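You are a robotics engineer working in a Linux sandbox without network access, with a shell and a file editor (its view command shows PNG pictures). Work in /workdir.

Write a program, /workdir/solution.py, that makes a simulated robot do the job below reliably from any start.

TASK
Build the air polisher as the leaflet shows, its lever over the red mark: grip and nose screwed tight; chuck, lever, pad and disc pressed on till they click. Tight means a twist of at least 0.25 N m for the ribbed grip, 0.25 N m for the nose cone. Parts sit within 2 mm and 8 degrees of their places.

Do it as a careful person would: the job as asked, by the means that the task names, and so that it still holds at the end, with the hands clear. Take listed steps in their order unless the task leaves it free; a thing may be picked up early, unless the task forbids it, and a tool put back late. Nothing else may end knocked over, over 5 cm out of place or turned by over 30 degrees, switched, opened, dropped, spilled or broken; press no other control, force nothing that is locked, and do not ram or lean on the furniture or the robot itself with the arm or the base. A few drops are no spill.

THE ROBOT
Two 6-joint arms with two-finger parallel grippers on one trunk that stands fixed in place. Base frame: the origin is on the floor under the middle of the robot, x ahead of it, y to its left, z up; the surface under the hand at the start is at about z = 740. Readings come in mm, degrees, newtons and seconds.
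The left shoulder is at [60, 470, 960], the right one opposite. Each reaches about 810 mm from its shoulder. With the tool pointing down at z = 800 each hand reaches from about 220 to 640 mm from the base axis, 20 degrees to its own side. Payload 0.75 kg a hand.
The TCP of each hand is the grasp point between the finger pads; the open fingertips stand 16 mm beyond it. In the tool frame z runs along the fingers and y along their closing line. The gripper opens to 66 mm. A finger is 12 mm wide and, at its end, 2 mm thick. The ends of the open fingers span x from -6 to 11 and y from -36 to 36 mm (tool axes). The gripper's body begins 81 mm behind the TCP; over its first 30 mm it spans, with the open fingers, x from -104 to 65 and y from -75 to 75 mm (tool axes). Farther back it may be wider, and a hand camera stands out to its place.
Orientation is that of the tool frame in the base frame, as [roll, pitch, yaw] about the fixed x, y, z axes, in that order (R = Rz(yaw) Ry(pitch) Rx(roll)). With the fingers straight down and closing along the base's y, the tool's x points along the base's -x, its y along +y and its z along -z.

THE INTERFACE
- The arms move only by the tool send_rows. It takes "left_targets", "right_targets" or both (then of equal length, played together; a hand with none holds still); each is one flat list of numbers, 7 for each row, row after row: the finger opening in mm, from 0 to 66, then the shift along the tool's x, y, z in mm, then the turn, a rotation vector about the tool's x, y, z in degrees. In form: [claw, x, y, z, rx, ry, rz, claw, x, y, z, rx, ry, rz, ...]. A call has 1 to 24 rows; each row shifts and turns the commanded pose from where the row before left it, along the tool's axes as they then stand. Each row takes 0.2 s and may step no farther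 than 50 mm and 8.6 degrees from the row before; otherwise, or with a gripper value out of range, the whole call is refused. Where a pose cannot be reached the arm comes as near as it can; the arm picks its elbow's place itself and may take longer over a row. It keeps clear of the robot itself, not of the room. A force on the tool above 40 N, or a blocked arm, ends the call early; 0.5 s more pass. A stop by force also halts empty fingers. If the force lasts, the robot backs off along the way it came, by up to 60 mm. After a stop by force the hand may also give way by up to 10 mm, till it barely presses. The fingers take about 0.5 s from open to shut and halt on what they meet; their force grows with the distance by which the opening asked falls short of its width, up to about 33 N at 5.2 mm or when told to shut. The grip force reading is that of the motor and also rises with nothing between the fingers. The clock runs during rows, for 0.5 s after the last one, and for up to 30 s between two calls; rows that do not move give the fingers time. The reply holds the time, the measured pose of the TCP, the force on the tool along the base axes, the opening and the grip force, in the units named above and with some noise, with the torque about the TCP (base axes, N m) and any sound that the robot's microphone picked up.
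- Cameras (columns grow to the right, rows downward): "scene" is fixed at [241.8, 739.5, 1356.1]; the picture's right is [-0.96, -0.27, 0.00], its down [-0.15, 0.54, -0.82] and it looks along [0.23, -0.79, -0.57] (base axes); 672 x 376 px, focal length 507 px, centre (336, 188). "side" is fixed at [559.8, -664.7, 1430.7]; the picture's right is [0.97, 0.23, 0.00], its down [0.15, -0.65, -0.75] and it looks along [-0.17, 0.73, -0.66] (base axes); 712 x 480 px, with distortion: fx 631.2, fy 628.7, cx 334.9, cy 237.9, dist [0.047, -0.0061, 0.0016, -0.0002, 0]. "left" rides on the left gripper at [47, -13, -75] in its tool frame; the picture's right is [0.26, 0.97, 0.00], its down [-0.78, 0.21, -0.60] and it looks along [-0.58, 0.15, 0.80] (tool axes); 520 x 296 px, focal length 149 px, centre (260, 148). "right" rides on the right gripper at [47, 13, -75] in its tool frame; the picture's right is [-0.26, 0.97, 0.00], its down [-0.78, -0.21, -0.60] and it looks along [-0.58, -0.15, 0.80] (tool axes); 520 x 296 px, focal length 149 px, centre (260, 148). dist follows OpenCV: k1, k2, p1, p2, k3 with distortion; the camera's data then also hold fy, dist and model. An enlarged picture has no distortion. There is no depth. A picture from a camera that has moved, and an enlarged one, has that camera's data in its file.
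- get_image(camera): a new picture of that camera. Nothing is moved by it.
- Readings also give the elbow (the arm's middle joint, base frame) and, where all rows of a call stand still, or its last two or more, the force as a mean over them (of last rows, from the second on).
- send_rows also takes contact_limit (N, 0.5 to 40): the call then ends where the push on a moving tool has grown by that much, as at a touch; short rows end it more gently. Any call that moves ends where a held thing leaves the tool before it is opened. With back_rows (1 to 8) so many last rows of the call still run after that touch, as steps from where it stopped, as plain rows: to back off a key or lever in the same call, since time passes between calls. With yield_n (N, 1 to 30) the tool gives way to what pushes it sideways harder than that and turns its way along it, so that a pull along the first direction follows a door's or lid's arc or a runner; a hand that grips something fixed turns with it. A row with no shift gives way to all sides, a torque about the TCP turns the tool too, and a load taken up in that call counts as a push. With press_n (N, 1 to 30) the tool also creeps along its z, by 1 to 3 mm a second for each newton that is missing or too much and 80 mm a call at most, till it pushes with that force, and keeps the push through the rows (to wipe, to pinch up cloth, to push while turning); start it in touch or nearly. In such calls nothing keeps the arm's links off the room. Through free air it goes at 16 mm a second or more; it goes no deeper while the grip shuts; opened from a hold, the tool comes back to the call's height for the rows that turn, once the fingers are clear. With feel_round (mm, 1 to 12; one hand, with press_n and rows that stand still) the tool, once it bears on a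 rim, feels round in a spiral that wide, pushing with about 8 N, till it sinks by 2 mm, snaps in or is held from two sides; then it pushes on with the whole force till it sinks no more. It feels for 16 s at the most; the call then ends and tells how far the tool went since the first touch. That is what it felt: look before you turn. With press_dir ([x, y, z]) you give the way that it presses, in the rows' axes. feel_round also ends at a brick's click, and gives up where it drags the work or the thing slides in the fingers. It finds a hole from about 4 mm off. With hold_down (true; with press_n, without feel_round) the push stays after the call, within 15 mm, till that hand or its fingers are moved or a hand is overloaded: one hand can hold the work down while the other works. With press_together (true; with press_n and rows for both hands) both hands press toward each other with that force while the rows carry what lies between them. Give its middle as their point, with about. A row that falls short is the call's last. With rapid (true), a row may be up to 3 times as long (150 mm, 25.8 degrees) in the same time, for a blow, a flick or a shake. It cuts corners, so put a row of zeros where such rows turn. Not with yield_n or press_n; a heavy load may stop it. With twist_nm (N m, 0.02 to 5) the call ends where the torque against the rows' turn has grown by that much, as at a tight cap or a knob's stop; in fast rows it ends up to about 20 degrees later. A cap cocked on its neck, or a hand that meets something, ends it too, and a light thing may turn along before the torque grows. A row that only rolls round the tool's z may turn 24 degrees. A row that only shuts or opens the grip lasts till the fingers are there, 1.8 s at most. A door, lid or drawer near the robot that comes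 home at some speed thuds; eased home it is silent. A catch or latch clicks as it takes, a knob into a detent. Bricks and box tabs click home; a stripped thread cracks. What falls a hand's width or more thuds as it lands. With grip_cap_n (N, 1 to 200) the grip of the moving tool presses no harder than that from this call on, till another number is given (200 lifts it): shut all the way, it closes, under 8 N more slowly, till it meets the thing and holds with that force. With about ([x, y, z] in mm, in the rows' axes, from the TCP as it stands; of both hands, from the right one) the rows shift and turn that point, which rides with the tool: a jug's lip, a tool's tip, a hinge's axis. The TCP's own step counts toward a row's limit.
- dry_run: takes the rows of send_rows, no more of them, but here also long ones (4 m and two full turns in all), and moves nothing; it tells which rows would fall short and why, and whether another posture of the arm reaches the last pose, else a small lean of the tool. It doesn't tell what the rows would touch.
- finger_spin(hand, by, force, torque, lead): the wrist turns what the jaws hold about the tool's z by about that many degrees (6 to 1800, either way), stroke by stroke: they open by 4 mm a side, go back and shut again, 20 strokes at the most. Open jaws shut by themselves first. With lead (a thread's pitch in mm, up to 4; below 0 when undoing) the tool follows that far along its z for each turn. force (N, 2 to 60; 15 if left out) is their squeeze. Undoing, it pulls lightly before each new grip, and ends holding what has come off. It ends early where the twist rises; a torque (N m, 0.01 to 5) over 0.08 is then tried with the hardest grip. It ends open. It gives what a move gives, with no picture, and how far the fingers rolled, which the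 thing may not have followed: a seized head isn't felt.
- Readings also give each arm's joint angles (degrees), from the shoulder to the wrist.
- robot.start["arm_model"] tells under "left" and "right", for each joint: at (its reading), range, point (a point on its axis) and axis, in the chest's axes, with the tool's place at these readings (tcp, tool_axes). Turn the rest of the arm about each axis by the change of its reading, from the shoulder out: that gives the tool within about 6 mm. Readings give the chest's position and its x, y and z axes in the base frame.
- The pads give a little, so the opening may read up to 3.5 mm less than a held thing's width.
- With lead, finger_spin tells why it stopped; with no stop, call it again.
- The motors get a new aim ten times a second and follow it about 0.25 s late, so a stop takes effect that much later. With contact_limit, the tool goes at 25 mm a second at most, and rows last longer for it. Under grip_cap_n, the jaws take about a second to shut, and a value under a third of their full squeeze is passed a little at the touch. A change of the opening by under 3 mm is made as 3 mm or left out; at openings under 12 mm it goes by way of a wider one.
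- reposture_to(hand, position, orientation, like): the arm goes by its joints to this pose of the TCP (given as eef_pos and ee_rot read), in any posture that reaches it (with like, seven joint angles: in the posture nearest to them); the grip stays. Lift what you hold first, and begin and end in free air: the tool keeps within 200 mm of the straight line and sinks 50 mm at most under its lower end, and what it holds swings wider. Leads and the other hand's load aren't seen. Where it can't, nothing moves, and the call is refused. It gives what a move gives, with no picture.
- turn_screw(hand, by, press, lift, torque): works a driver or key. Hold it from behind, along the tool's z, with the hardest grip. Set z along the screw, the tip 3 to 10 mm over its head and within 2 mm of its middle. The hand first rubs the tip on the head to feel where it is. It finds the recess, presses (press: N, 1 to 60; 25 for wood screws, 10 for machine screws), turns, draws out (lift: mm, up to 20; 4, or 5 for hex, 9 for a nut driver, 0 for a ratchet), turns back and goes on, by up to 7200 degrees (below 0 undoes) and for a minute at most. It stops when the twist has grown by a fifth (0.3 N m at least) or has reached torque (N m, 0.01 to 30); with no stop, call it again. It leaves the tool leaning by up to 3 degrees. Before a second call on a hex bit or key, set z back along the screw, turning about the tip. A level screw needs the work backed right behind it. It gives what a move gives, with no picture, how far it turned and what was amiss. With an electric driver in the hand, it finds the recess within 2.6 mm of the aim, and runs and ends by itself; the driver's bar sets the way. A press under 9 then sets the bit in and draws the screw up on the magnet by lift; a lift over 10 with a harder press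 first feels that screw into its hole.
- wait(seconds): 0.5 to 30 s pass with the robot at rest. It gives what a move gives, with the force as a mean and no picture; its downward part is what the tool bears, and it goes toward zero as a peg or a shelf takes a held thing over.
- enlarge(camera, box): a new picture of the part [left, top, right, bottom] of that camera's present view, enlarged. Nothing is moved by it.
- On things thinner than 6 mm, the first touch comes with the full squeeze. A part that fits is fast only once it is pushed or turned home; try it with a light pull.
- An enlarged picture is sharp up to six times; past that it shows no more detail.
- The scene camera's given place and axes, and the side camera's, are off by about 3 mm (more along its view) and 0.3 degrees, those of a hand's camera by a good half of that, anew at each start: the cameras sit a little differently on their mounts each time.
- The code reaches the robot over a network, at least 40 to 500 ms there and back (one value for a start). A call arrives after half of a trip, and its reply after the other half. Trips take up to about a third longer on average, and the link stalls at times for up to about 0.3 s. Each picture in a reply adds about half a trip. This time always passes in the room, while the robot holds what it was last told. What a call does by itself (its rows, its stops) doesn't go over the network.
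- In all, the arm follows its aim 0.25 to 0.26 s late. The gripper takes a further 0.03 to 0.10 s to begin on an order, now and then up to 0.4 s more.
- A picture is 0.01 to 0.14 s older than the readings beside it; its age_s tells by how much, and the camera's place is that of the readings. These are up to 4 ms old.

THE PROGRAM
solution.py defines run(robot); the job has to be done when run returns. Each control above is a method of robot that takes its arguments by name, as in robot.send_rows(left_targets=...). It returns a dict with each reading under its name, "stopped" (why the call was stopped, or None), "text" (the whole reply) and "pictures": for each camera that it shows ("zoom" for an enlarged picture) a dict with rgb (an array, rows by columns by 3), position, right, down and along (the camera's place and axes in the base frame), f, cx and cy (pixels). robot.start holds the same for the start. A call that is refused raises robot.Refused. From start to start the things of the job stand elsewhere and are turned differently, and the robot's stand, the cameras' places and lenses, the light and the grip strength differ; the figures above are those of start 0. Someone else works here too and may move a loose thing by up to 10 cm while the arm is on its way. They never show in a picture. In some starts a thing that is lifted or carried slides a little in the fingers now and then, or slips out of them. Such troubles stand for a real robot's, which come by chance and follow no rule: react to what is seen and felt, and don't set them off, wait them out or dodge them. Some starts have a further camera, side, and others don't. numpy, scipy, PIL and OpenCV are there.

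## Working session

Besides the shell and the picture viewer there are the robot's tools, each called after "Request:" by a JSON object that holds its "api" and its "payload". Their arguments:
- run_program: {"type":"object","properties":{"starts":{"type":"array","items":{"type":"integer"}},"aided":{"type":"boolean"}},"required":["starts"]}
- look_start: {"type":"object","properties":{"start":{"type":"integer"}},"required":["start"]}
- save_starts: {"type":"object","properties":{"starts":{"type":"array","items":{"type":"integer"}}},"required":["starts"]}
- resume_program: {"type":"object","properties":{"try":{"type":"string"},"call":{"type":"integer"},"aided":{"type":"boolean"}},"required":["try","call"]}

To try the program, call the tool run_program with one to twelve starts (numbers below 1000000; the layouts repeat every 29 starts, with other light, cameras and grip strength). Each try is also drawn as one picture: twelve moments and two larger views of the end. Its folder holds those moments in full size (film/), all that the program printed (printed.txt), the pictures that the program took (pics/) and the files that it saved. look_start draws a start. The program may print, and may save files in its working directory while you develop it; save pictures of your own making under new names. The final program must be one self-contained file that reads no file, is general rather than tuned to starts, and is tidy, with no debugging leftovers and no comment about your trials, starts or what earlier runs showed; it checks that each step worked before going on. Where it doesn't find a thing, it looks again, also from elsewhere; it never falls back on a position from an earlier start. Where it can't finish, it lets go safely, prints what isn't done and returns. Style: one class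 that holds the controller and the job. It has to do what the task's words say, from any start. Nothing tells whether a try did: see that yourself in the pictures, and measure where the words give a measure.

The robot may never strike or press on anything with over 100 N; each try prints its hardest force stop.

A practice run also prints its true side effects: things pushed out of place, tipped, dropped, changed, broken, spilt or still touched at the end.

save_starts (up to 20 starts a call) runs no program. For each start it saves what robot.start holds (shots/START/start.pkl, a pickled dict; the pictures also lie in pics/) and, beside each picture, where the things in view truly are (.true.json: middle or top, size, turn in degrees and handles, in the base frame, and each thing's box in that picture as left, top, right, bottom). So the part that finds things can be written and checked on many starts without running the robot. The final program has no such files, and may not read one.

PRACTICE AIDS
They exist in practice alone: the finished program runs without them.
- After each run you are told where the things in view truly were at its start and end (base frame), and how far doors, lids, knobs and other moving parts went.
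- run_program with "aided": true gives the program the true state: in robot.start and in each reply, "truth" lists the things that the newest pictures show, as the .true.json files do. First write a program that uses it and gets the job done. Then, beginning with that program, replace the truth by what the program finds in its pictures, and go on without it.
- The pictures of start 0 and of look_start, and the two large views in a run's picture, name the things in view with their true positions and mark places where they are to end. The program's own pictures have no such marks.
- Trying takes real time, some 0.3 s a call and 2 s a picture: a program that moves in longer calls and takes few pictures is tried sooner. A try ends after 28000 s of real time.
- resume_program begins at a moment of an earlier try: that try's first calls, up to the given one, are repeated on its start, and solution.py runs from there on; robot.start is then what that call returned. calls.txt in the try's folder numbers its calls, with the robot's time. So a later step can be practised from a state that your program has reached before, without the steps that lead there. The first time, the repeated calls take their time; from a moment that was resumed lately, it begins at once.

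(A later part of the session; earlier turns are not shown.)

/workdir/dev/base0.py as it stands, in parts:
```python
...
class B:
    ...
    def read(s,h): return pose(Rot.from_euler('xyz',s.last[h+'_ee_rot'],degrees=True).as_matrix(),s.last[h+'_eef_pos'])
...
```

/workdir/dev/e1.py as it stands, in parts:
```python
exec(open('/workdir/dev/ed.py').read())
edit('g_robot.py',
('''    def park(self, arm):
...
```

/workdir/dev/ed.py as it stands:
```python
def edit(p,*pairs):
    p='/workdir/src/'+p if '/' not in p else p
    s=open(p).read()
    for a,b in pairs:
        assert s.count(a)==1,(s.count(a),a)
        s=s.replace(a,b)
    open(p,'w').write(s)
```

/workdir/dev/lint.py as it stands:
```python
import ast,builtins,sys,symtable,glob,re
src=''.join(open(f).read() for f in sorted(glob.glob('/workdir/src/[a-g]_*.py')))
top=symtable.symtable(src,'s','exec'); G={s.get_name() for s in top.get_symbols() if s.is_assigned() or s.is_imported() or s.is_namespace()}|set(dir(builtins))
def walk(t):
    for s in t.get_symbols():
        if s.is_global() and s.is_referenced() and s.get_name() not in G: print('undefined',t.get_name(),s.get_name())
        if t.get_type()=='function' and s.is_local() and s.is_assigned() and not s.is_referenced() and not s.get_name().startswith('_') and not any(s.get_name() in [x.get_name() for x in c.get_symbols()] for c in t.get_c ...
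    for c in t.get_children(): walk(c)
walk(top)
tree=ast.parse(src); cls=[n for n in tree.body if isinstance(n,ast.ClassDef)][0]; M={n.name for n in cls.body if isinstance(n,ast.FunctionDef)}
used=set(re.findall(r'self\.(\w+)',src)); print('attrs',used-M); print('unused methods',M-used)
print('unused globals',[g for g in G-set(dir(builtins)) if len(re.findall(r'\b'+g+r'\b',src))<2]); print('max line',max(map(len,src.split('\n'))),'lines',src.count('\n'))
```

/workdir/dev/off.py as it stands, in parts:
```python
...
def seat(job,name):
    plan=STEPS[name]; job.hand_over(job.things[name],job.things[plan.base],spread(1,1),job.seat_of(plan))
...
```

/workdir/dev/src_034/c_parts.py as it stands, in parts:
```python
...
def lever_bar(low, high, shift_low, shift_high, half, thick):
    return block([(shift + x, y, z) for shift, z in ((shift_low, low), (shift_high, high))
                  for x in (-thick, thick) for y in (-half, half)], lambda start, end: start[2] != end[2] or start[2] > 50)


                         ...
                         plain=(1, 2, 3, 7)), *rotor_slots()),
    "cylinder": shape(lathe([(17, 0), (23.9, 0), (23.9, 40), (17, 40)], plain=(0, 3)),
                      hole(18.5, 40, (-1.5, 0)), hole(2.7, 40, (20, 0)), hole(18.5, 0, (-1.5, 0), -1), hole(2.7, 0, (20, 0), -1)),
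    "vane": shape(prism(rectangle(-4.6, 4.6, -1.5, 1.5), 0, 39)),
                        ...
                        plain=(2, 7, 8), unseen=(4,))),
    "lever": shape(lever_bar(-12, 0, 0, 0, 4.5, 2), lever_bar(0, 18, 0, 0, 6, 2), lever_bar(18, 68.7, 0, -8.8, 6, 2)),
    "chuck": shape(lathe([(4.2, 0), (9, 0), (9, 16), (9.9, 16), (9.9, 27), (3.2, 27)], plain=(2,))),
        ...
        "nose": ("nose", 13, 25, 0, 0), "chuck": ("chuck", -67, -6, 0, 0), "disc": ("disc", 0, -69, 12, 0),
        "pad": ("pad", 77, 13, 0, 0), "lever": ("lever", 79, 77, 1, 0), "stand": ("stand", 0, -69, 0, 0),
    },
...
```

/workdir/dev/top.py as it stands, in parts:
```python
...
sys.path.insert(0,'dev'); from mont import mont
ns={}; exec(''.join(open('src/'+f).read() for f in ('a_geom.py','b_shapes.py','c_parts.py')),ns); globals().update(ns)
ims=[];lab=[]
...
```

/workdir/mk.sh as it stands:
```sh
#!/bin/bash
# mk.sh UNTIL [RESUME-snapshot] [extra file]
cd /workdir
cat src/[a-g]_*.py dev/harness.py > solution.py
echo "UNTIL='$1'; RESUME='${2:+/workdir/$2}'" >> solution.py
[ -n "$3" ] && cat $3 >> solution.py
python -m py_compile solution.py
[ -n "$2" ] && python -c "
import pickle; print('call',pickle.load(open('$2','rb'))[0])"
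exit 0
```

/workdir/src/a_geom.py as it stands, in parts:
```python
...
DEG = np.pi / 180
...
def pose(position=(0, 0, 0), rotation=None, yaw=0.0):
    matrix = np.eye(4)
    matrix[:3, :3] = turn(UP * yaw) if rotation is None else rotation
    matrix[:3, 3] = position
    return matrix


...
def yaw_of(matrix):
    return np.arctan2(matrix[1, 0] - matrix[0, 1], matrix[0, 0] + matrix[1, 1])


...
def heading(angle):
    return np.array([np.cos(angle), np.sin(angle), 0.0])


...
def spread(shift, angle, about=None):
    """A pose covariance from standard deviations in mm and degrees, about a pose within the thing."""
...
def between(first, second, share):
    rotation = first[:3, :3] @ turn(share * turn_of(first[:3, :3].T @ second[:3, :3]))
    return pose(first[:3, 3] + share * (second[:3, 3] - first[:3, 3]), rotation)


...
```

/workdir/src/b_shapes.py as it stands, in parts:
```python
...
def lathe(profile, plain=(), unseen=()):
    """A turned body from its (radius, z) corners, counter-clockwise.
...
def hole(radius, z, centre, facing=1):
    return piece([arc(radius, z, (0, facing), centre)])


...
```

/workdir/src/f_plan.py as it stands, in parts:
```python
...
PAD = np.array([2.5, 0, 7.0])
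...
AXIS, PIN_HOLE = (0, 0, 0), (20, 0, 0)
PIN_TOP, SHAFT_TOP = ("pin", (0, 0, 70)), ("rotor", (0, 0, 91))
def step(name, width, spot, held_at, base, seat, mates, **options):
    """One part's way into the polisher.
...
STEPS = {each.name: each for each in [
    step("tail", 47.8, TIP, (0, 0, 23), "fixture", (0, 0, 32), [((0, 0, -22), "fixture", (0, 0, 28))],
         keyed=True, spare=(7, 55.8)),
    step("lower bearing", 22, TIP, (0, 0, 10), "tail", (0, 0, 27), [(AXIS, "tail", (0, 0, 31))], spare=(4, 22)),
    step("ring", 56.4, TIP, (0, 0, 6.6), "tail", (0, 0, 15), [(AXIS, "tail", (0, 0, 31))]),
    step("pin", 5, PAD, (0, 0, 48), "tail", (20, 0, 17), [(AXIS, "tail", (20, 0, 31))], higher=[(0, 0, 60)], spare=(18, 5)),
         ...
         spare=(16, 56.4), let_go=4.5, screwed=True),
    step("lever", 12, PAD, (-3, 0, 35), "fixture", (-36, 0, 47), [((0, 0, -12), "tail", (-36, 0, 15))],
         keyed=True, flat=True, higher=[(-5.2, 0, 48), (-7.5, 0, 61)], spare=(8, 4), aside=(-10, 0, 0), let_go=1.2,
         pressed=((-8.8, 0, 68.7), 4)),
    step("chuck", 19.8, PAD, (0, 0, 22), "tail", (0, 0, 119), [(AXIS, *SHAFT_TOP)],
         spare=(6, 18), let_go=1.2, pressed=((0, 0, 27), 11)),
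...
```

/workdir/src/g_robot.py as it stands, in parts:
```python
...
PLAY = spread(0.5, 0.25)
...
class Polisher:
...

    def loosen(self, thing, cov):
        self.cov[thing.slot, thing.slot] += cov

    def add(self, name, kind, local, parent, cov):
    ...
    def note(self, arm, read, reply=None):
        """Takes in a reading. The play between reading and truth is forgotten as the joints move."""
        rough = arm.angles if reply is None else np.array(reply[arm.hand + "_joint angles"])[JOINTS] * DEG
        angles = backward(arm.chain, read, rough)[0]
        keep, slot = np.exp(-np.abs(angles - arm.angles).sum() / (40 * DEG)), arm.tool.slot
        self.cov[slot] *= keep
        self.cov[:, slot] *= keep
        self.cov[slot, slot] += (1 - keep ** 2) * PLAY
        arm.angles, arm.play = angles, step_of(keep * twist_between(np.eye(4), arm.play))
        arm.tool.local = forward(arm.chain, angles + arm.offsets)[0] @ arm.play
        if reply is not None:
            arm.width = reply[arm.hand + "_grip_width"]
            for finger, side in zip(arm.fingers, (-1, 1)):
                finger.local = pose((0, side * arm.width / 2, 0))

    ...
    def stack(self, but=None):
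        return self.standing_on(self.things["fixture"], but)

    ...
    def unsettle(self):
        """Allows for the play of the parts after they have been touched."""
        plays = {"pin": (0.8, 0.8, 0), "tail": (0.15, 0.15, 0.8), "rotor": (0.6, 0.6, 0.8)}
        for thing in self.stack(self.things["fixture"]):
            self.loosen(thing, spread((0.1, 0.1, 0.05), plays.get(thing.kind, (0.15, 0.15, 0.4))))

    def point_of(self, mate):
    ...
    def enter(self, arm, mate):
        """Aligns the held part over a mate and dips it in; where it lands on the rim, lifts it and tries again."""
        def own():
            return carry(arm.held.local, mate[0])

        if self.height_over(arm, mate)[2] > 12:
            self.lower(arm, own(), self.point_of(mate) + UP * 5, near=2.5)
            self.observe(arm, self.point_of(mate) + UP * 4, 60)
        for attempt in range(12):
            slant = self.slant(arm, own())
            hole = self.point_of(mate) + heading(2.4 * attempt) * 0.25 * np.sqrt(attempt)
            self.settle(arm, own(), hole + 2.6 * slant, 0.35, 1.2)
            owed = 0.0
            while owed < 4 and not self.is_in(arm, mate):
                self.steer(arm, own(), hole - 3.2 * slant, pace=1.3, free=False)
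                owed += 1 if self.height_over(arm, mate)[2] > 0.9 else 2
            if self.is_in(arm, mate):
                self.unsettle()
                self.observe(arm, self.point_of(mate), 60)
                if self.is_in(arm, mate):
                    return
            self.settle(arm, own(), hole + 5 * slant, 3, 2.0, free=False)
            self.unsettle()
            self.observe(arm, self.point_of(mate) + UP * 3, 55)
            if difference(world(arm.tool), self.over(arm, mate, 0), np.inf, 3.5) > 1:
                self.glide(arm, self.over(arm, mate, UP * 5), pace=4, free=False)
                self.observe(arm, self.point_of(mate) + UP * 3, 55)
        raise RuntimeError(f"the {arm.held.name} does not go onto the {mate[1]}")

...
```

```bash
cd /workdir; cp -r src dev/src_040; python - <<'E'
exec(open('dev/ed.py').read())
edit('c_parts.py',
 ('hole(18.5, 40, (-1.5, 0)), hole(2.7, 40, (20, 0)), hole(18.5, 0, (-1.5, 0), -1)','hole(18.5, 40, (-3, 0)), hole(2.7, 40, (20, 0)), hole(18.5, 0, (-3, 0), -1)'),
 ('lever_bar(0, 18, 0, 0, 6, 2), lever_bar(18, 68.7, 0, -8.8, 6, 2)','lever_bar(0, 17, 0, 0, 6.4, 2), lever_bar(17, 67.7, 0, -8.8, 6.4, 2)'),
 ('("lever", 79, 77, 1, 0)','("lever", 79, 77, 2, 0)'),
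 ('lathe([(17, 0), (23.9, 0), (23.9, 40), (17, 40)], plain=(0, 3))','lathe([(17, 0), (23.9, 0), (23.9, 40), (17, 40)], plain=(0, 3))'))
edit('f_plan.py',
 ('step("lever", 12, PAD, (-3, 0, 35)','step("lever", 12.8, PAD, (-3, 0, 34)'),
 ('higher=[(-5.2, 0, 48), (-7.5, 0, 61)], spare=(8, 4)','higher=[(-5.2, 0, 47), (-7.5, 0, 60)], spare=(7, 4)'),
 ('pressed=((-8.8, 0, 68.7), 4)','pressed=((-8.8, 0, 67.7), 4)'),
 ('"tail", (0, 0, 119), [(AXIS, *SHAFT_TOP)]','"tail", (0, 0, 119), [(AXIS, "nose", (0, 0, 42))]'))
edit('g_robot.py',
 ('''    def loosen(self, thing, cov):
        self.cov[thing.slot, thing.slot] += cov
''','''    def loosen(self, thing, cov, keep=1.0):
        """Adds to the doubt about a thing, of whose present error only a share is kept."""
        self.cov[thing.slot] *= keep
        self.cov[:, thing.slot] *= keep
        self.cov[thing.slot, thing.slot] += cov
'''),
 ('''        keep, slot = np.exp(-np.abs(angles - arm.angles).sum() / (40 * DEG)), arm.tool.slot
        self.cov[slot] *= keep
        self.cov[:, slot] *= keep
        self.cov[slot, slot] += (1 - keep ** 2) * PLAY
''','''        keep = np.exp(-np.abs(angles - arm.angles).sum() / (40 * DEG))
        self.loosen(arm.tool, (1 - keep ** 2) * PLAY, keep)
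'''),
 ('''        """Allows for the play of the parts after they have been touched."""
        plays = {"pin": (0.8, 0.8, 0), "tail": (0.15, 0.15, 0.8), "rotor": (0.6, 0.6, 0.8)}
        for thing in self.stack(self.things["fixture"]):
            self.loosen(thing, spread((0.1, 0.1, 0.05), plays.get(thing.kind, (0.15, 0.15, 0.4))))
''','''        """Allows for the play of the parts after they have been touched. Pin and rotor lean, but never far from upright."""
        plays = {"pin": (0.6, 0.6, 0.4), "tail": (0.15, 0.15, 0.8), "rotor": (0.5, 0.5, 1.0)}
        for thing in self.stack(self.things["fixture"]):
            keep = 0.75 if thing.kind in ("pin", "rotor") else 1.0
            upright = pose((*STEPS[thing.name].seat[:2, 3], thing.local[2, 3]), yaw=yaw_of(thing.local))
            thing.local = between(upright, thing.local, keep)
            self.loosen(thing, spread((0.1, 0.1, 0.05), plays.get(thing.kind, (0.15, 0.15, 0.4))), keep)
'''),
 ('heading(2.4 * attempt) * 0.25 * np.sqrt(attempt)','heading(2.4 * attempt) * 0.1 * attempt'))
E
cat src/a_geom.py | sed -n 1,140p
```

```text
"""Builds the air polisher with two soft arms.

Every part has an edge model. The models are fitted to the camera pictures, which gives the true
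places of hands and parts; the arms are then steered by those places, not by their own readings.
Units are mm, N and radians, unless a name or a comment says degrees.
"""
from functools import partial
from itertools import cycle, dropwhile, product
from types import SimpleNamespace

import cv2
import numpy as np
from scipy.spatial import ConvexHull, cKDTree
from scipy.spatial.transform import Rotation

DEG = np.pi / 180
UP = np.array([0.0, 0.0, 1.0])


# ---------------------------------------------------------------- poses

def turn(vector):
    return cv2.Rodrigues(np.asarray(vector, float))[0]


def turn_of(matrix):
    return Rotation.from_matrix(matrix[:3, :3]).as_rotvec()


def square(axes):
    """The rotation nearest to rounded axes."""
    left, _, right = np.linalg.svd(np.asarray(axes, float))
    return left @ right


def pose(position=(0, 0, 0), rotation=None, yaw=0.0):
    matrix = np.eye(4)
    matrix[:3, :3] = turn(UP * yaw) if rotation is None else rotation
    matrix[:3, 3] = position
    return matrix


def inverse(matrix):
    return pose(-matrix[:3, :3].T @ matrix[:3, 3], matrix[:3, :3].T)


def carry(matrix, points):
    return np.asarray(points, float) @ matrix[:3, :3].T + matrix[:3, 3]


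def step_of(twist):
    return pose(twist[:3], turn(twist[3:]))


def twist_between(first, second):
    """The shift and turn that lead from one pose to the other, along the axes of the first."""
    relative = inverse(first) @ second
    return np.concatenate([relative[:3, 3], turn_of(relative)])


def difference(first, second, shift, angle):
    """How far two poses are apart, in units of a shift in mm and an angle in degrees."""
    return np.linalg.norm(twist_between(first, second) / np.repeat((shift, angle * DEG), 3))


def shifted(matrix, shift):
    return pose(matrix[:3, 3] + shift, matrix[:3, :3])


def yaw_of(matrix):
    return np.arctan2(matrix[1, 0] - matrix[0, 1], matrix[0, 0] + matrix[1, 1])


def azimuth_of(tool):
    return np.arctan2(tool[1, 2], tool[0, 2])


def tilt_of(matrix):
    return np.arccos(np.clip(matrix[2, 2], -1, 1))


def wrap(angle, period=2 * np.pi):
    return (angle + period / 2) % period - period / 2


def heading(angle):
    return np.array([np.cos(angle), np.sin(angle), 0.0])


def leaning(azimuth, lean):
    """Tool axes with a level closing line and the fingers leaning out toward the azimuth."""
    along = heading(azimuth) * np.sin(lean) - UP * np.cos(lean)
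    closing = heading(azimuth + np.pi / 2)
    return np.stack([np.cross(closing, along), closing, along], axis=1)


def spread(shift, angle, about=None):
    """A pose covariance from standard deviations in mm and degrees, about a pose within the thing."""
    sigma = np.concatenate([np.broadcast_to(shift, 3), np.broadcast_to(angle, 3) * DEG])
    about = np.eye(4) if about is None else about
    axes = about[:3, :3]
    root = np.block([[axes, np.cross(about[:3, 3], axes.T).T], [np.zeros((3, 3)), axes]]) * np.maximum(sigma, 1e-4)
    return root @ root.T


def between(first, second, share):
    rotation = first[:3, :3] @ turn(share * turn_of(first[:3, :3].T @ second[:3, :3]))
    return pose(first[:3, 3] + share * (second[:3, 3] - first[:3, 3]), rotation)


def eased(count):
    """Shares of a way that is begun and ended gently."""
    shares = np.arange(1, count + 1) / count
    return shares * shares * (3 - 2 * shares)


def ramp(first, second, pace, hold=0):
    """Poses from one to the other, at most pace mm and a third as many degrees apart."""
    twist = twist_between(first, second)
    count = int(max(np.linalg.norm(twist[:3]), 3 * np.linalg.norm(twist[3:]) / DEG) / pace) + 1
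    return [first] * hold + [between(first, second, (k + 1) / count) for k in range(count)]


def picture_pose(picture):
    return pose(picture["position"], square(np.transpose([picture["right"], picture["down"], picture["along"]])))


def read_pose(reply, hand):
    return pose(reply[hand + "_eef_pos"], Rotation.from_euler("xyz", reply[hand + "_ee_rot"], degrees=True).as_matrix())


def distance_to(point, start, end):
    share = np.clip((point - start) @ (end - start) / max((end - start) @ (end - start), 1e-9), 0, 1)
    return np.linalg.norm(start + share * (end - start) - point)


def unit(vectors):
    return vectors / np.maximum(np.linalg.norm(vectors, axis=-1, keepdims=True), 1e-9)
```

```bash
cd /workdir && ./mk.sh all && python dev/lint.py; wc -l src/*.py solution.py; diff -r src dev/src_040
```

```text
unused lathe z
unused shape k
unused hidden_by floor
unused lengthwise_holds length
unused ceiling held
unused meeting shut
unused meeting cost
unused meeting gap
unused meeting turned
unused drag turns
unused is_sunk reds
unused swing start
unused wind centre
unused see_rotor centre
unused see_rotor yaw
attrs {'tracked', 'cov', 'sightings', 'clicked', 'reply', 'things', 'arms', 'robot', 'tried', 'chance'}
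unused methods {'__init__', 'build'}
unused globals []
max line 146 lines 2190
   140 src/a_geom.py
   165 src/b_shapes.py
   115 src/c_parts.py
   316 src/d_sight.py
    42 src/e_chain.py
   112 src/f_plan.py
  1300 src/g_robot.py
  2318 solution.py
  4508 total
diff -r src/c_parts.py dev/src_040/c_parts.py
67c67
<                       hole(18.5, 40, (-3, 0)), hole(2.7, 40, (20, 0)), hole(18.5, 0, (-3, 0), -1), hole(2.7, 0, (20, 0), -1)),
---
>                       hole(18.5, 40, (-1.5, 0)), hole(2.7, 40, (20, 0)), hole(18.5, 0, (-1.5, 0), -1), hole(2.7, 0, (20, 0), -1)),
73c73
<     "lever": shape(lever_bar(-12, 0, 0, 0, 4.5, 2), lever_bar(0, 17, 0, 0, 6.4, 2), lever_bar(17, 67.7, 0, -8.8, 6.4, 2)),
---
>     "lever": shape(lever_bar(-12, 0, 0, 0, 4.5, 2), lever_bar(0, 18, 0, 0, 6, 2), lever_bar(18, 68.7, 0, -8.8, 6, 2)),
95c95
<         "pad": ("pad", 77, 13, 0, 0), "lever": ("lever", 79, 77, 2, 0), "stand": ("stand", 0, -69, 0, 0),
---
>         "pad": ("pad", 77, 13, 0, 0), "lever": ("lever", 79, 77, 1, 0), "stand": ("stand", 0, -69, 0, 0),
diff -r src/f_plan.py dev/src_040/f_plan.py
60,63c60,63
<     step("lever", 12.8, PAD, (-3, 0, 34), "fixture", (-36, 0, 47), [((0, 0, -12), "tail", (-36, 0, 15))],
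<          keyed=True, flat=True, higher=[(-5.2, 0, 47), (-7.5, 0, 60)], spare=(7, 4), aside=(-10, 0, 0), let_go=1.2,
<          pressed=((-8.8, 0, 67.7), 4)),
<     step("chuck", 19.8, PAD, (0, 0, 22), "tail", (0, 0, 119), [(AXIS, "nose", (0, 0, 42))],
---
>     step("lever", 12, PAD, (-3, 0, 35), "fixture", (-36, 0, 47), [((0, 0, -12), "tail", (-36, 0, 15))],
>          keyed=True, flat=True, higher=[(-5.2, 0, 48), (-7.5, 0, 61)], spare=(8, 4), aside=(-10, 0, 0), let_go=1.2,
>          pressed=((-8.8, 0, 68.7), 4)),
>     step("chuck", 19.8, PAD, (0, 0, 22), "tail", (0, 0, 119), [(AXIS, *SHAFT_TOP)],
diff -r src/g_robot.py dev/src_040/g_robot.py
63,66c63
<     def loosen(self, thing, cov, keep=1.0):
<         """Adds to the doubt about a thing, of whose present error only a share is kept."""
<         self.cov[thing.slot] *= keep
<         self.cov[:, thing.slot] *= keep
---
>     def loosen(self, thing, cov):
86,87c83,86
<         keep = np.exp(-np.abs(angles - arm.angles).sum() / (40 * DEG))
<         self.loosen(arm.tool, (1 - keep ** 2) * PLAY, keep)
---
>         keep, slot = np.exp(-np.abs(angles - arm.angles).sum() / (40 * DEG)), arm.tool.slot
>         self.cov[slot] *= keep
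>         self.cov[:, slot] *= keep
>         self.cov[slot, slot] += (1 - keep ** 2) * PLAY
943,944c942,943
<         """Allows for the play of the parts after they have been touched. Pin and rotor lean, but never far from upright."""
<         plays = {"pin": (0.6, 0.6, 0.4), "tail": (0.15, 0.15, 0.8), "rotor": (0.5, 0.5, 1.0)}
---
>         """Allows for the play of the parts after they have been touched."""
>         plays = {"pin": (0.8, 0.8, 0), "tail": (0.15, 0.15, 0.8), "rotor": (0.6, 0.6, 0.8)}
946,949c945
<             keep = 0.75 if thing.kind in ("pin", "rotor") else 1.0
<             upright = pose((*STEPS[thing.name].seat[:2, 3], thing.local[2, 3]), yaw=yaw_of(thing.local))
<             thing.local = between(upright, thing.local, keep)
<             self.loosen(thing, spread((0.1, 0.1, 0.05), plays.get(thing.kind, (0.15, 0.15, 0.4))), keep)
---
>             self.loosen(thing, spread((0.1, 0.1, 0.05), plays.get(thing.kind, (0.15, 0.15, 0.4))))
997c993
<             hole = self.point_of(mate) + heading(2.4 * attempt) * 0.1 * attempt
---
>             hole = self.point_of(mate) + heading(2.4 * attempt) * 0.25 * np.sqrt(attempt)
```

```bash
cd /workdir && cat src/a_geom.py src/b_shapes.py src/c_parts.py
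```

```text
"""Builds the air polisher with two soft arms.

Every part has an edge model. The models are fitted to the camera pictures, which gives the true
places of hands and parts; the arms are then steered by those places, not by their own readings.
Units are mm, N and radians, unless a name or a comment says degrees.
"""
from functools import partial
from itertools import cycle, dropwhile, product
from types import SimpleNamespace

import cv2
import numpy as np
from scipy.spatial import ConvexHull, cKDTree
from scipy.spatial.transform import Rotation

DEG = np.pi / 180
UP = np.array([0.0, 0.0, 1.0])


# ---------------------------------------------------------------- poses

def turn(vector):
    return cv2.Rodrigues(np.asarray(vector, float))[0]


def turn_of(matrix):
    return Rotation.from_matrix(matrix[:3, :3]).as_rotvec()


def square(axes):
    """The rotation nearest to rounded axes."""
    left, _, right = np.linalg.svd(np.asarray(axes, float))
    return left @ right


def pose(position=(0, 0, 0), rotation=None, yaw=0.0):
    matrix = np.eye(4)
    matrix[:3, :3] = turn(UP * yaw) if rotation is None else rotation
    matrix[:3, 3] = position
    return matrix


def inverse(matrix):
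    return pose(-matrix[:3, :3].T @ matrix[:3, 3], matrix[:3, :3].T)


def carry(matrix, points):
    return np.asarray(points, float) @ matrix[:3, :3].T + matrix[:3, 3]


def step_of(twist):
    return pose(twist[:3], turn(twist[3:]))


def twist_between(first, second):
    """The shift and turn that lead from one pose to the other, along the axes of the first."""
    relative = inverse(first) @ second
    return np.concatenate([relative[:3, 3], turn_of(relative)])


def difference(first, second, shift, angle):
    """How far two poses are apart, in units of a shift in mm and an angle in degrees."""
    return np.linalg.norm(twist_between(first, second) / np.repeat((shift, angle * DEG), 3))


def shifted(matrix, shift):
    return pose(matrix[:3, 3] + shift, matrix[:3, :3])


def yaw_of(matrix):
    return np.arctan2(matrix[1, 0] - matrix[0, 1], matrix[0, 0] + matrix[1, 1])


def azimuth_of(tool):
    return np.arctan2(tool[1, 2], tool[0, 2])


def tilt_of(matrix):
    return np.arccos(np.clip(matrix[2, 2], -1, 1))


def wrap(angle, period=2 * np.pi):
    return (angle + period / 2) % period - period / 2


def heading(angle):
    return np.array([np.cos(angle), np.sin(angle), 0.0])


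def leaning(azimuth, lean):
    """Tool axes with a level closing line and the fingers leaning out toward the azimuth."""
    along = heading(azimuth) * np.sin(lean) - UP * np.cos(lean)
    closing = heading(azimuth + np.pi / 2)
    return np.stack([np.cross(closing, along), closing, along], axis=1)


def spread(shift, angle, about=None):
    """A pose covariance from standard deviations in mm and degrees, about a pose within the thing."""
    sigma = np.concatenate([np.broadcast_to(shift, 3), np.broadcast_to(angle, 3) * DEG])
    about = np.eye(4) if about is None else about
    axes = about[:3, :3]
    root = np.block([[axes, np.cross(about[:3, 3], axes.T).T], [np.zeros((3, 3)), axes]]) * np.maximum(sigma, 1e-4)
    return root @ root.T


def between(first, second, share):
    rotation = first[:3, :3] @ turn(share * turn_of(first[:3, :3].T @ second[:3, :3]))
    return pose(first[:3, 3] + share * (second[:3, 3] - first[:3, 3]), rotation)


def eased(count):
    """Shares of a way that is begun and ended gently."""
    shares = np.arange(1, count + 1) / count
    return shares * shares * (3 - 2 * shares)


def ramp(first, second, pace, hold=0):
    """Poses from one to the other, at most pace mm and a third as many degrees apart."""
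    twist = twist_between(first, second)
    count = int(max(np.linalg.norm(twist[:3]), 3 * np.linalg.norm(twist[3:]) / DEG) / pace) + 1
    return [first] * hold + [between(first, second, (k + 1) / count) for k in range(count)]


def picture_pose(picture):
    return pose(picture["position"], square(np.transpose([picture["right"], picture["down"], picture["along"]])))


def read_pose(reply, hand):
    return pose(reply[hand + "_eef_pos"], Rotation.from_euler("xyz", reply[hand + "_ee_rot"], degrees=True).as_matrix())


def distance_to(point, start, end):
    share = np.clip((point - start) @ (end - start) / max((end - start) @ (end - start), 1e-9), 0, 1)
    return np.linalg.norm(start + share * (end - start) - point)


def unit(vectors):
    return vectors / np.maximum(np.linalg.norm(vectors, axis=-1, keepdims=True), 1e-9)


# ---------------------------------------------------------------- shapes

SPACING = 0.6


def piece(curves=(), hulls=()):
    """Curves and flanks are looked for in pictures; bands and hulls hide what lies behind them; the skin is kept clear of."""
    return SimpleNamespace(curves=list(curves), hulls=list(hulls), flanks=[], bands=[], skin=[])


def arc(radius, z, outward=(0, 1), centre=(0, 0)):
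    angle = np.linspace(0, 2 * np.pi, int(2 * np.pi * radius / SPACING), endpoint=False)
    radial = np.stack([np.cos(angle), np.sin(angle), 0 * angle], axis=1)
    return radial * radius + (*centre, z), np.cross(UP, radial), radial * outward[0] + UP * outward[1]


def segment(start, end, outward):
    start, end = np.asarray(start, float), np.asarray(end, float)
    count = max(2, int(np.linalg.norm(end - start) / SPACING))
    points = start + np.outer((np.arange(count) + 0.5) / count, end - start)
    return points, np.tile(unit(end - start), (count, 1)), np.tile(unit(np.asarray(outward, float)), (count, 1))


def lathe(profile, plain=(), unseen=()):
    """A turned body from its (radius, z) corners, counter-clockwise.

    Corners listed in plain show no edge, and neither do the outlines that begin at those in unseen.
    """
    corners = np.array(profile, float)
    ahead = np.roll(corners, -1, axis=0)
    normals = unit((ahead - corners)[:, ::-1] * (1, -1))
    made = piece()
    for index, (corner, following) in enumerate(zip(corners, ahead)):
        if corner[0] > 0 and index not in plain:
            made.curves.append(arc(*corner, outward=unit(normals[index] + normals[index - 1])))
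        if corner[0] > 0 or following[0] > 0:
            made.bands.append((*corner, *following))
            for radius, z in np.linspace(corner, following, int(np.linalg.norm(following - corner) / 8) + 1, endpoint=False):
                made.skin += [heading(angle) * radius + UP * z for angle in np.arange(0, 360, 15 if radius > 10 else 45) * DEG]
        if normals[index, 0] > 0.5 and following[1] - corner[1] > 2 and index not in unseen:
            made.flanks.append((*corner, *following))
    return made


def block(corners, seen=lambda start, end: True):
    """A convex body from its corners; seen picks the edges that show."""
    hull = ConvexHull(np.array(corners, float))
    made = piece(hulls=[np.unique(hull.equations.round(6), axis=0)])
    for face, neighbours in enumerate(hull.neighbors):
        for slot, other in enumerate(neighbours):
            normals = hull.equations[[face, other], :3]
            start, end = hull.points[np.delete(hull.simplices[face], slot)]
            if other > face and normals[0] @ normals[1] < 0.9:
                made.skin += list(np.linspace(start, end, int(np.linalg.norm(end - start) / 6) + 2))
                made.curves += [segment(start, end, normals.sum(axis=0))] * bool(seen(start, end))
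    return made


def prism(outline, low, high, **options):
    return block([(x, y, z) for x, y in outline for z in (low, high)], **options)


def rectangle(x0, x1, y0, y1):
    return [(x0, y0), (x1, y0), (x1, y1), (x0, y1)]


def hexagon(flats, centre=(0, 0), start=0.0):
    return [centre + heading(start + k * np.pi / 3)[:2] * flats / np.sqrt(3) for k in range(6)]


def mark(outline, z, closed=True):
    """Lines drawn on a face that looks up."""
    pairs = list(zip(outline, [*outline[1:], outline[0]]))[:None if closed else -1]
    return piece([segment((*start, z), (*end, z), UP) for start, end in pairs])


def hole(radius, z, centre, facing=1):
    return piece([arc(radius, z, (0, facing), centre)])


def shape(*pieces):
    curves = [curve for each in pieces for curve in each.curves]
    columns = [np.concatenate([np.zeros((0, 3))] + [curve[k] for curve in curves]) for k in range(3)]
    return SimpleNamespace(
        points=columns[0], tangents=columns[1], outward=columns[2],
        labels=np.repeat(np.arange(len(curves)), [len(curve[0]) for curve in curves]), curves=len(curves),
        flanks=[flank for each in pieces for flank in each.flanks],
        bands=np.array([band for each in pieces for band in each.bands]).reshape(-1, 4),
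        hulls=[hull for each in pieces for hull in each.hulls],
        skin=np.reshape([point for each in pieces for point in each.skin], (-1, 3)))


def gaps_to(form, points):
    """About how far each point is from the convex bodies of a shape; negative inside."""
    return np.min([(points @ planes[:, :3].T + planes[:, 3]).max(axis=1) for planes in form.hulls], axis=0)


def middle_of(form):
    return (form.skin.min(axis=0) + form.skin.max(axis=0)) / 2


def size_of(form):
    return np.ptp(form.skin, axis=0).max()


def resting_poses(form, flat, even):
    """The poses in which a shape can lie still or lean on something, with its middle over the origin of the floor.

    A flat one can lie on its sides too; an even one looks the same when it is turned over.
    """
    centre = middle_of(form)
    hull = ConvexHull(form.skin[:, ::2].round(1))
    turns = [(side * np.pi / 2, 0, 0) for side in (-1, 1)[even:] if flat]
    for (x, z, offset), ends in zip(hull.equations, hull.points[hull.simplices]):
        reach, height = (ends - centre[::2]) @ (z, -x), -offset - centre[::2] @ (x, z)
        repeated = (even and z > 0.01) or ((even or not flat) and x < -0.01)
        if reach.min() < 2 and reach.max() > -2 and np.ptp(reach) > 0.5 * height and not repeated:
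            turns.append((0, np.arctan2(x, -z), 0))
    turns += [(0, tilt, 0) for tilt in np.array([0, 30, 60, 120][:4 - even]) * DEG if all(abs(tilt - each[1]) > 0.1 or each[0] for each in turns)]
    return [pose((*(-rotation @ centre)[:2], -(form.skin @ rotation[2]).min()), rotation) for rotation in map(turn, turns)]


def outline_of(form, eye):
    """Points, tangents, outward directions and curve numbers of all edges, for an eye in the shape's frame."""
    found = [(form.points, form.tangents, form.outward, form.labels)]
    for index, (r0, z0, r1, z1) in enumerate(form.flanks):
        slope = (r1 - r0) / (z1 - z0)
        cosine = (r0 + slope * (eye[2] - z0)) / max(np.hypot(*eye[:2]), 1e-6)
        for side in (-1, 1) if abs(cosine) < 1 else ():
            radial = heading(np.arctan2(eye[1], eye[0]) + side * np.arccos(cosine))
            line = segment(radial * r0 + UP * z0, radial * r1 + UP * z1, radial - UP * slope)
            found.append((*line, np.full(len(line[0]), form.curves + index)))
    return [np.concatenate(column) for column in zip(*found)]


def hides(form, points, eye):
    """Whether the shape lies between each point and the eye (all in the shape's frame)."""
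    rays = eye - points
    hidden = np.zeros(len(points), bool)
    with np.errstate(all="ignore"):
        for planes in form.hulls:
            rate = rays @ planes[:, :3].T
            reach = -(points @ planes[:, :3].T + planes[:, 3]) / rate
            enter = np.where(rate < 0, reach, 0).max(axis=1)
            hidden |= np.maximum(enter, 0) < np.minimum(np.where(rate >= 0, reach, 1).min(axis=1), 1)
        if len(form.bands):
            flat = (rays[:, :2] ** 2).sum(axis=1)
            lead = (rays[:, :2] * points[:, :2]).sum(axis=1)
            square = (points[:, :2] ** 2).sum(axis=1)
            near = np.flatnonzero(square - lead ** 2 / flat < form.bands[:, 0].max() ** 2)
            flat, lead, square, z, climb = (each[near, None] for each in (flat, lead, square, points[:, 2], rays[:, 2]))
            r0, z0, r1, z1 = form.bands.T
            slope = (r1 - r0) / np.where(z1 == z0, 1, z1 - z0)
            radius = r0 + slope * (z - z0)
            a, b, c = flat - (slope * climb) ** 2, lead - radius * slope * climb, square - radius ** 2
            t = (z0 - z) / climb
            span = np.sqrt(square + 2 * t * lead + t * t * flat)
            hit = (z1 == z0) & (t > 0) & (t < 1) & ((span - r0) * (span - r1) <= 0)
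            for sign in (-1, 1):
                t = (-b + sign * np.sqrt(b * b - a * c)) / a
                hit |= (z1 != z0) & (t > 0) & (t < 1) & ((z + t * climb - z0) * (z + t * climb - z1) <= 0)
            hidden[near] |= hit.any(axis=1)
    return hidden


# ---------------------------------------------------------------- the kit

TABLE = 740.0
BOARD_TOP = 16.0


def upper(level):
    return lambda start, end: max(start[2], end[2]) > level


def rotor_slots():
    lines = []
    for quarter in range(4):
        place = pose(yaw=quarter * np.pi / 2)
        slot = carry(place, [(14.6, -1.8, 0), (5.8, -1.8, 0), (5.8, 1.8, 0), (14.6, 1.8, 0)])[:, :2]
        lines.append(mark(list(slot), 40, closed=False))
        lines.append(piece([segment(*carry(place, [(14.9, y, 1), (14.9, y, 38.5)]), place[:3, 0]) for y in (-1.8, 1.8)]))
    return lines


def lever_bar(low, high, shift_low, shift_high, half, thick):
    return block([(shift + x, y, z) for shift, z in ((shift_low, low), (shift_high, high))
                  for x in (-thick, thick) for y in (-half, half)], lambda start, end: start[2] != end[2] or start[2] > 50)


def finger_edges(side):
    lines = [((7.2, 0, 16), (-0.7, -0.05, 15.65)), ((-2.5, 0.15, 13.4), (-22.9, 5.9, -43.6)),
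             ((0.7, 2.2, -4.5), (-15.5, 6.65, -49.9)), ((8.3, 2.95, 14.5), (15.7, 19.1, -22.7))]
    return shape(piece([segment(*(np.array(line) * (1, side, 1)), UP) for line in lines]))


def finger_body(side):
    """A little more than the finger hides: its blade, and its knuckle with the carriage."""
    blade = [(x, y, 16.8) for x in (-2.5, 9) for y in (-0.6, 2.9)] + [(20.4, 4.8, -39), (20, 27.2, -39)]
    blade += [(x, y, -58) for x in (-30, 20) for y in (6.5, 28)]
    knuckle = [(x, y, z) for x, z in ((19, -39), (24.5, -47), (24.5, -58), (24, -81), (-25, -81), (-25, -58)) for y in (6, 28.5)]
    return shape(*[block(np.array(corners) * (1, side, 1)) for corners in (blade, knuckle)])


FINGER = finger_body(1)
HAND = shape(prism(rectangle(-33, 33, -75, 75), -100, -74), prism(rectangle(-34, 32, -33, 33), -225, -100),
             prism(rectangle(-104, -30, -27, 27), -138, -96), prism(rectangle(30, 63, -27, 27), -98, -68))
LATTICE = np.mgrid[-100:65:12, -72:75:12, -220:-68:12].reshape(3, -1).T
HAND_POINTS = np.concatenate([HAND.skin[::2], LATTICE[gaps_to(HAND, LATTICE) < 0]])
CORNERS = np.array([(x, y, 16.0) for x in (-0.7, 7.2) for y in (-0.5, 0.5)])
BOLTS = [(x, y) for x in (-33, 33) for y in (-39, 39)]
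SHAPES = {
    "board": shape(prism(rectangle(-105, 105, -100, 100), -BOARD_TOP, 0)),
    "stand": shape(lathe([(6, 0), (11, 0), (11, 12), (6, 12)])),
    "fixture": shape(
        prism(rectangle(-44, 44, -50, 50), 0, 7.7, seen=upper(1)),
        lathe([(0, 8), (27, 8), (27, 27.1), (26, 28), (0, 28)], plain=(3,)),
        mark(hexagon(24.6, start=np.pi / 6), 28), mark([(-29, 0), (-42, -9), (-42, 9)], 8),
        *[prism(hexagon(8.0, bolt, np.pi / 6), 9, 13, seen=upper(10)) for bolt in BOLTS]),
    "tail": shape(
        lathe([(0, 0), (27.9, 0), (27.9, 14.8), (23.9, 15), (23.9, 30.2), (23.1, 31.2), (11.2, 31), (11.2, 27.2), (0, 27.2)], plain=(3, 4)),
        prism(hexagon(24.0, start=np.pi / 6), -22, 0),
        prism(rectangle(-42.8, -26, -8.9, 8.9), 0, 14.9), mark(rectangle(-38.5, -33.5, -5, 5), 15), hole(2.5, 31.1, (20, 0))),
    "ring": shape(lathe([(24.5, 0), (28.2, 0), (28.2, 8), (24.5, 7.8)])),
    "pin": shape(lathe([(0, 0), (1.5, 0), (2.5, 1), (2.5, 69), (1.5, 70), (0, 70)], plain=(1, 2, 3))),
    "bearing": shape(lathe([(4.2, 0), (11, 0), (11, 11.2), (10.2, 12), (4.8, 12), (4.2, 11.3)], plain=(3, 4)),
                     hole(9.2, 12, (0, 0)), hole(6.3, 12, (0, 0))),
    "plate": shape(lathe([(11.5, 0), (23.9, 0), (23.9, 7.7), (11.5, 7.6)]), hole(2.7, 8, (20, 0))),
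    "rotor": shape(lathe([(0, -11), (3, -11), (4, -10), (4, 0), (14.9, 0), (14.9, 39.6), (4, 40), (4, 89.5), (2.8, 91), (0, 91)],
                         plain=(1, 2, 3, 7)), *rotor_slots()),
    "cylinder": shape(lathe([(17, 0), (23.9, 0), (23.9, 40), (17, 40)], plain=(0, 3)),
                      hole(18.5, 40, (-3, 0)), hole(2.7, 40, (20, 0)), hole(18.5, 0, (-3, 0), -1), hole(2.7, 0, (20, 0), -1)),
    "vane": shape(prism(rectangle(-4.6, 4.6, -1.5, 1.5), 0, 39)),
    "spacer": shape(lathe([(4.3, 0), (8, 0), (8, 15.7), (4.3, 15.7)])),
    "grip": shape(lathe([(25.2, 0), (28.2, 0), (28.1, 76), (25.4, 76.1)])),
    "nose": shape(lathe([(12, 0), (24.2, 0), (24.2, 11.2), (28.3, 11.2), (28.3, 21.5), (14, 30.1), (8.7, 30.1), (8.7, 5), (12, 5)],
                        plain=(2, 7, 8), unseen=(4,))),
    "lever": shape(lever_bar(-12, 0, 0, 0, 4.5, 2), lever_bar(0, 17, 0, 0, 6.4, 2), lever_bar(17, 67.7, 0, -8.8, 6.4, 2)),
    "chuck": shape(lathe([(4.2, 0), (9, 0), (9, 16), (9.9, 16), (9.9, 27), (3.2, 27)], plain=(2,))),
    "pad": shape(lathe([(0, -12), (2.3, -12), (3, -11.3), (3, 0), (8, 0), (8, 10), (23, 15), (23, 20), (5.8, 20), (5.8, 15), (0, 15)],
                       plain=(2, 9), unseen=(5,))),
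    "disc": shape(lathe([(0, -5), (4.9, -5), (5.6, -4.3), (5.6, 0), (24.5, 0), (25.4, 0.8), (25.4, 6.4), (23.9, 8), (0, 8)],
                        plain=(2, 3, 4, 7))),
}

EVEN = ("ring", "pin", "bearing", "plate", "cylinder", "vane", "spacer", "grip")

# Where the parts stand on their boards: shape, x, y, z of the shape's origin, and turn in degrees.
BOARDS = {
    "left": {
        "pin": ("pin", 77, -70, -12, 0), "rotor": ("rotor", 73, -12, 0, 0), "cylinder": ("cylinder", 75, 62, 0, 0),
        "lower bearing": ("bearing", -77, -12, 0, 0), "upper bearing": ("bearing", -23, -12, 0, 0),
        "spacer": ("spacer", 23, -12, 0, 0),
        "lower plate": ("plate", -75, 62, 0, 0), "upper plate": ("plate", -1, 62, 0, 0),
        **{f"vane {k + 1}": ("vane", -77 + 36 * k, -70.5, -11, -90) for k in range(4)},
    },
    "right": {
        "tail": ("tail", -62.7, 65, 11, 0), "ring": ("ring", -75, -75, 0, 0), "grip": ("grip", 77, -71, 0, 0),
        "nose": ("nose", 13, 25, 0, 0), "chuck": ("chuck", -67, -6, 0, 0), "disc": ("disc", 0, -69, 12, 0),
        "pad": ("pad", 77, 13, 0, 0), "lever": ("lever", 79, 77, 2, 0), "stand": ("stand", 0, -69, 0, 0),
    },
}


def hand_points(opening):
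    finger = FINGER.skin + (0, opening / 2, 0)
    return np.concatenate([HAND_POINTS, finger, finger * (1, -1, 1)])


def hand_gap(points, opening):
    """How near points (in the tool frame) come to the hand."""
    points = np.column_stack([points[:, 0], abs(points[:, 1]), points[:, 2]])
    return min(gaps_to(HAND, points).min(), gaps_to(FINGER, points - (0, opening / 2, 0)).min())


def clearance(place, opening, points):
    """How near points come to the hand while it comes down to a pose."""
    return hand_gap(carry(inverse(place), (points - UP * np.arange(0, 100, 8)[:, None, None]).reshape(-1, 3)), opening)
```

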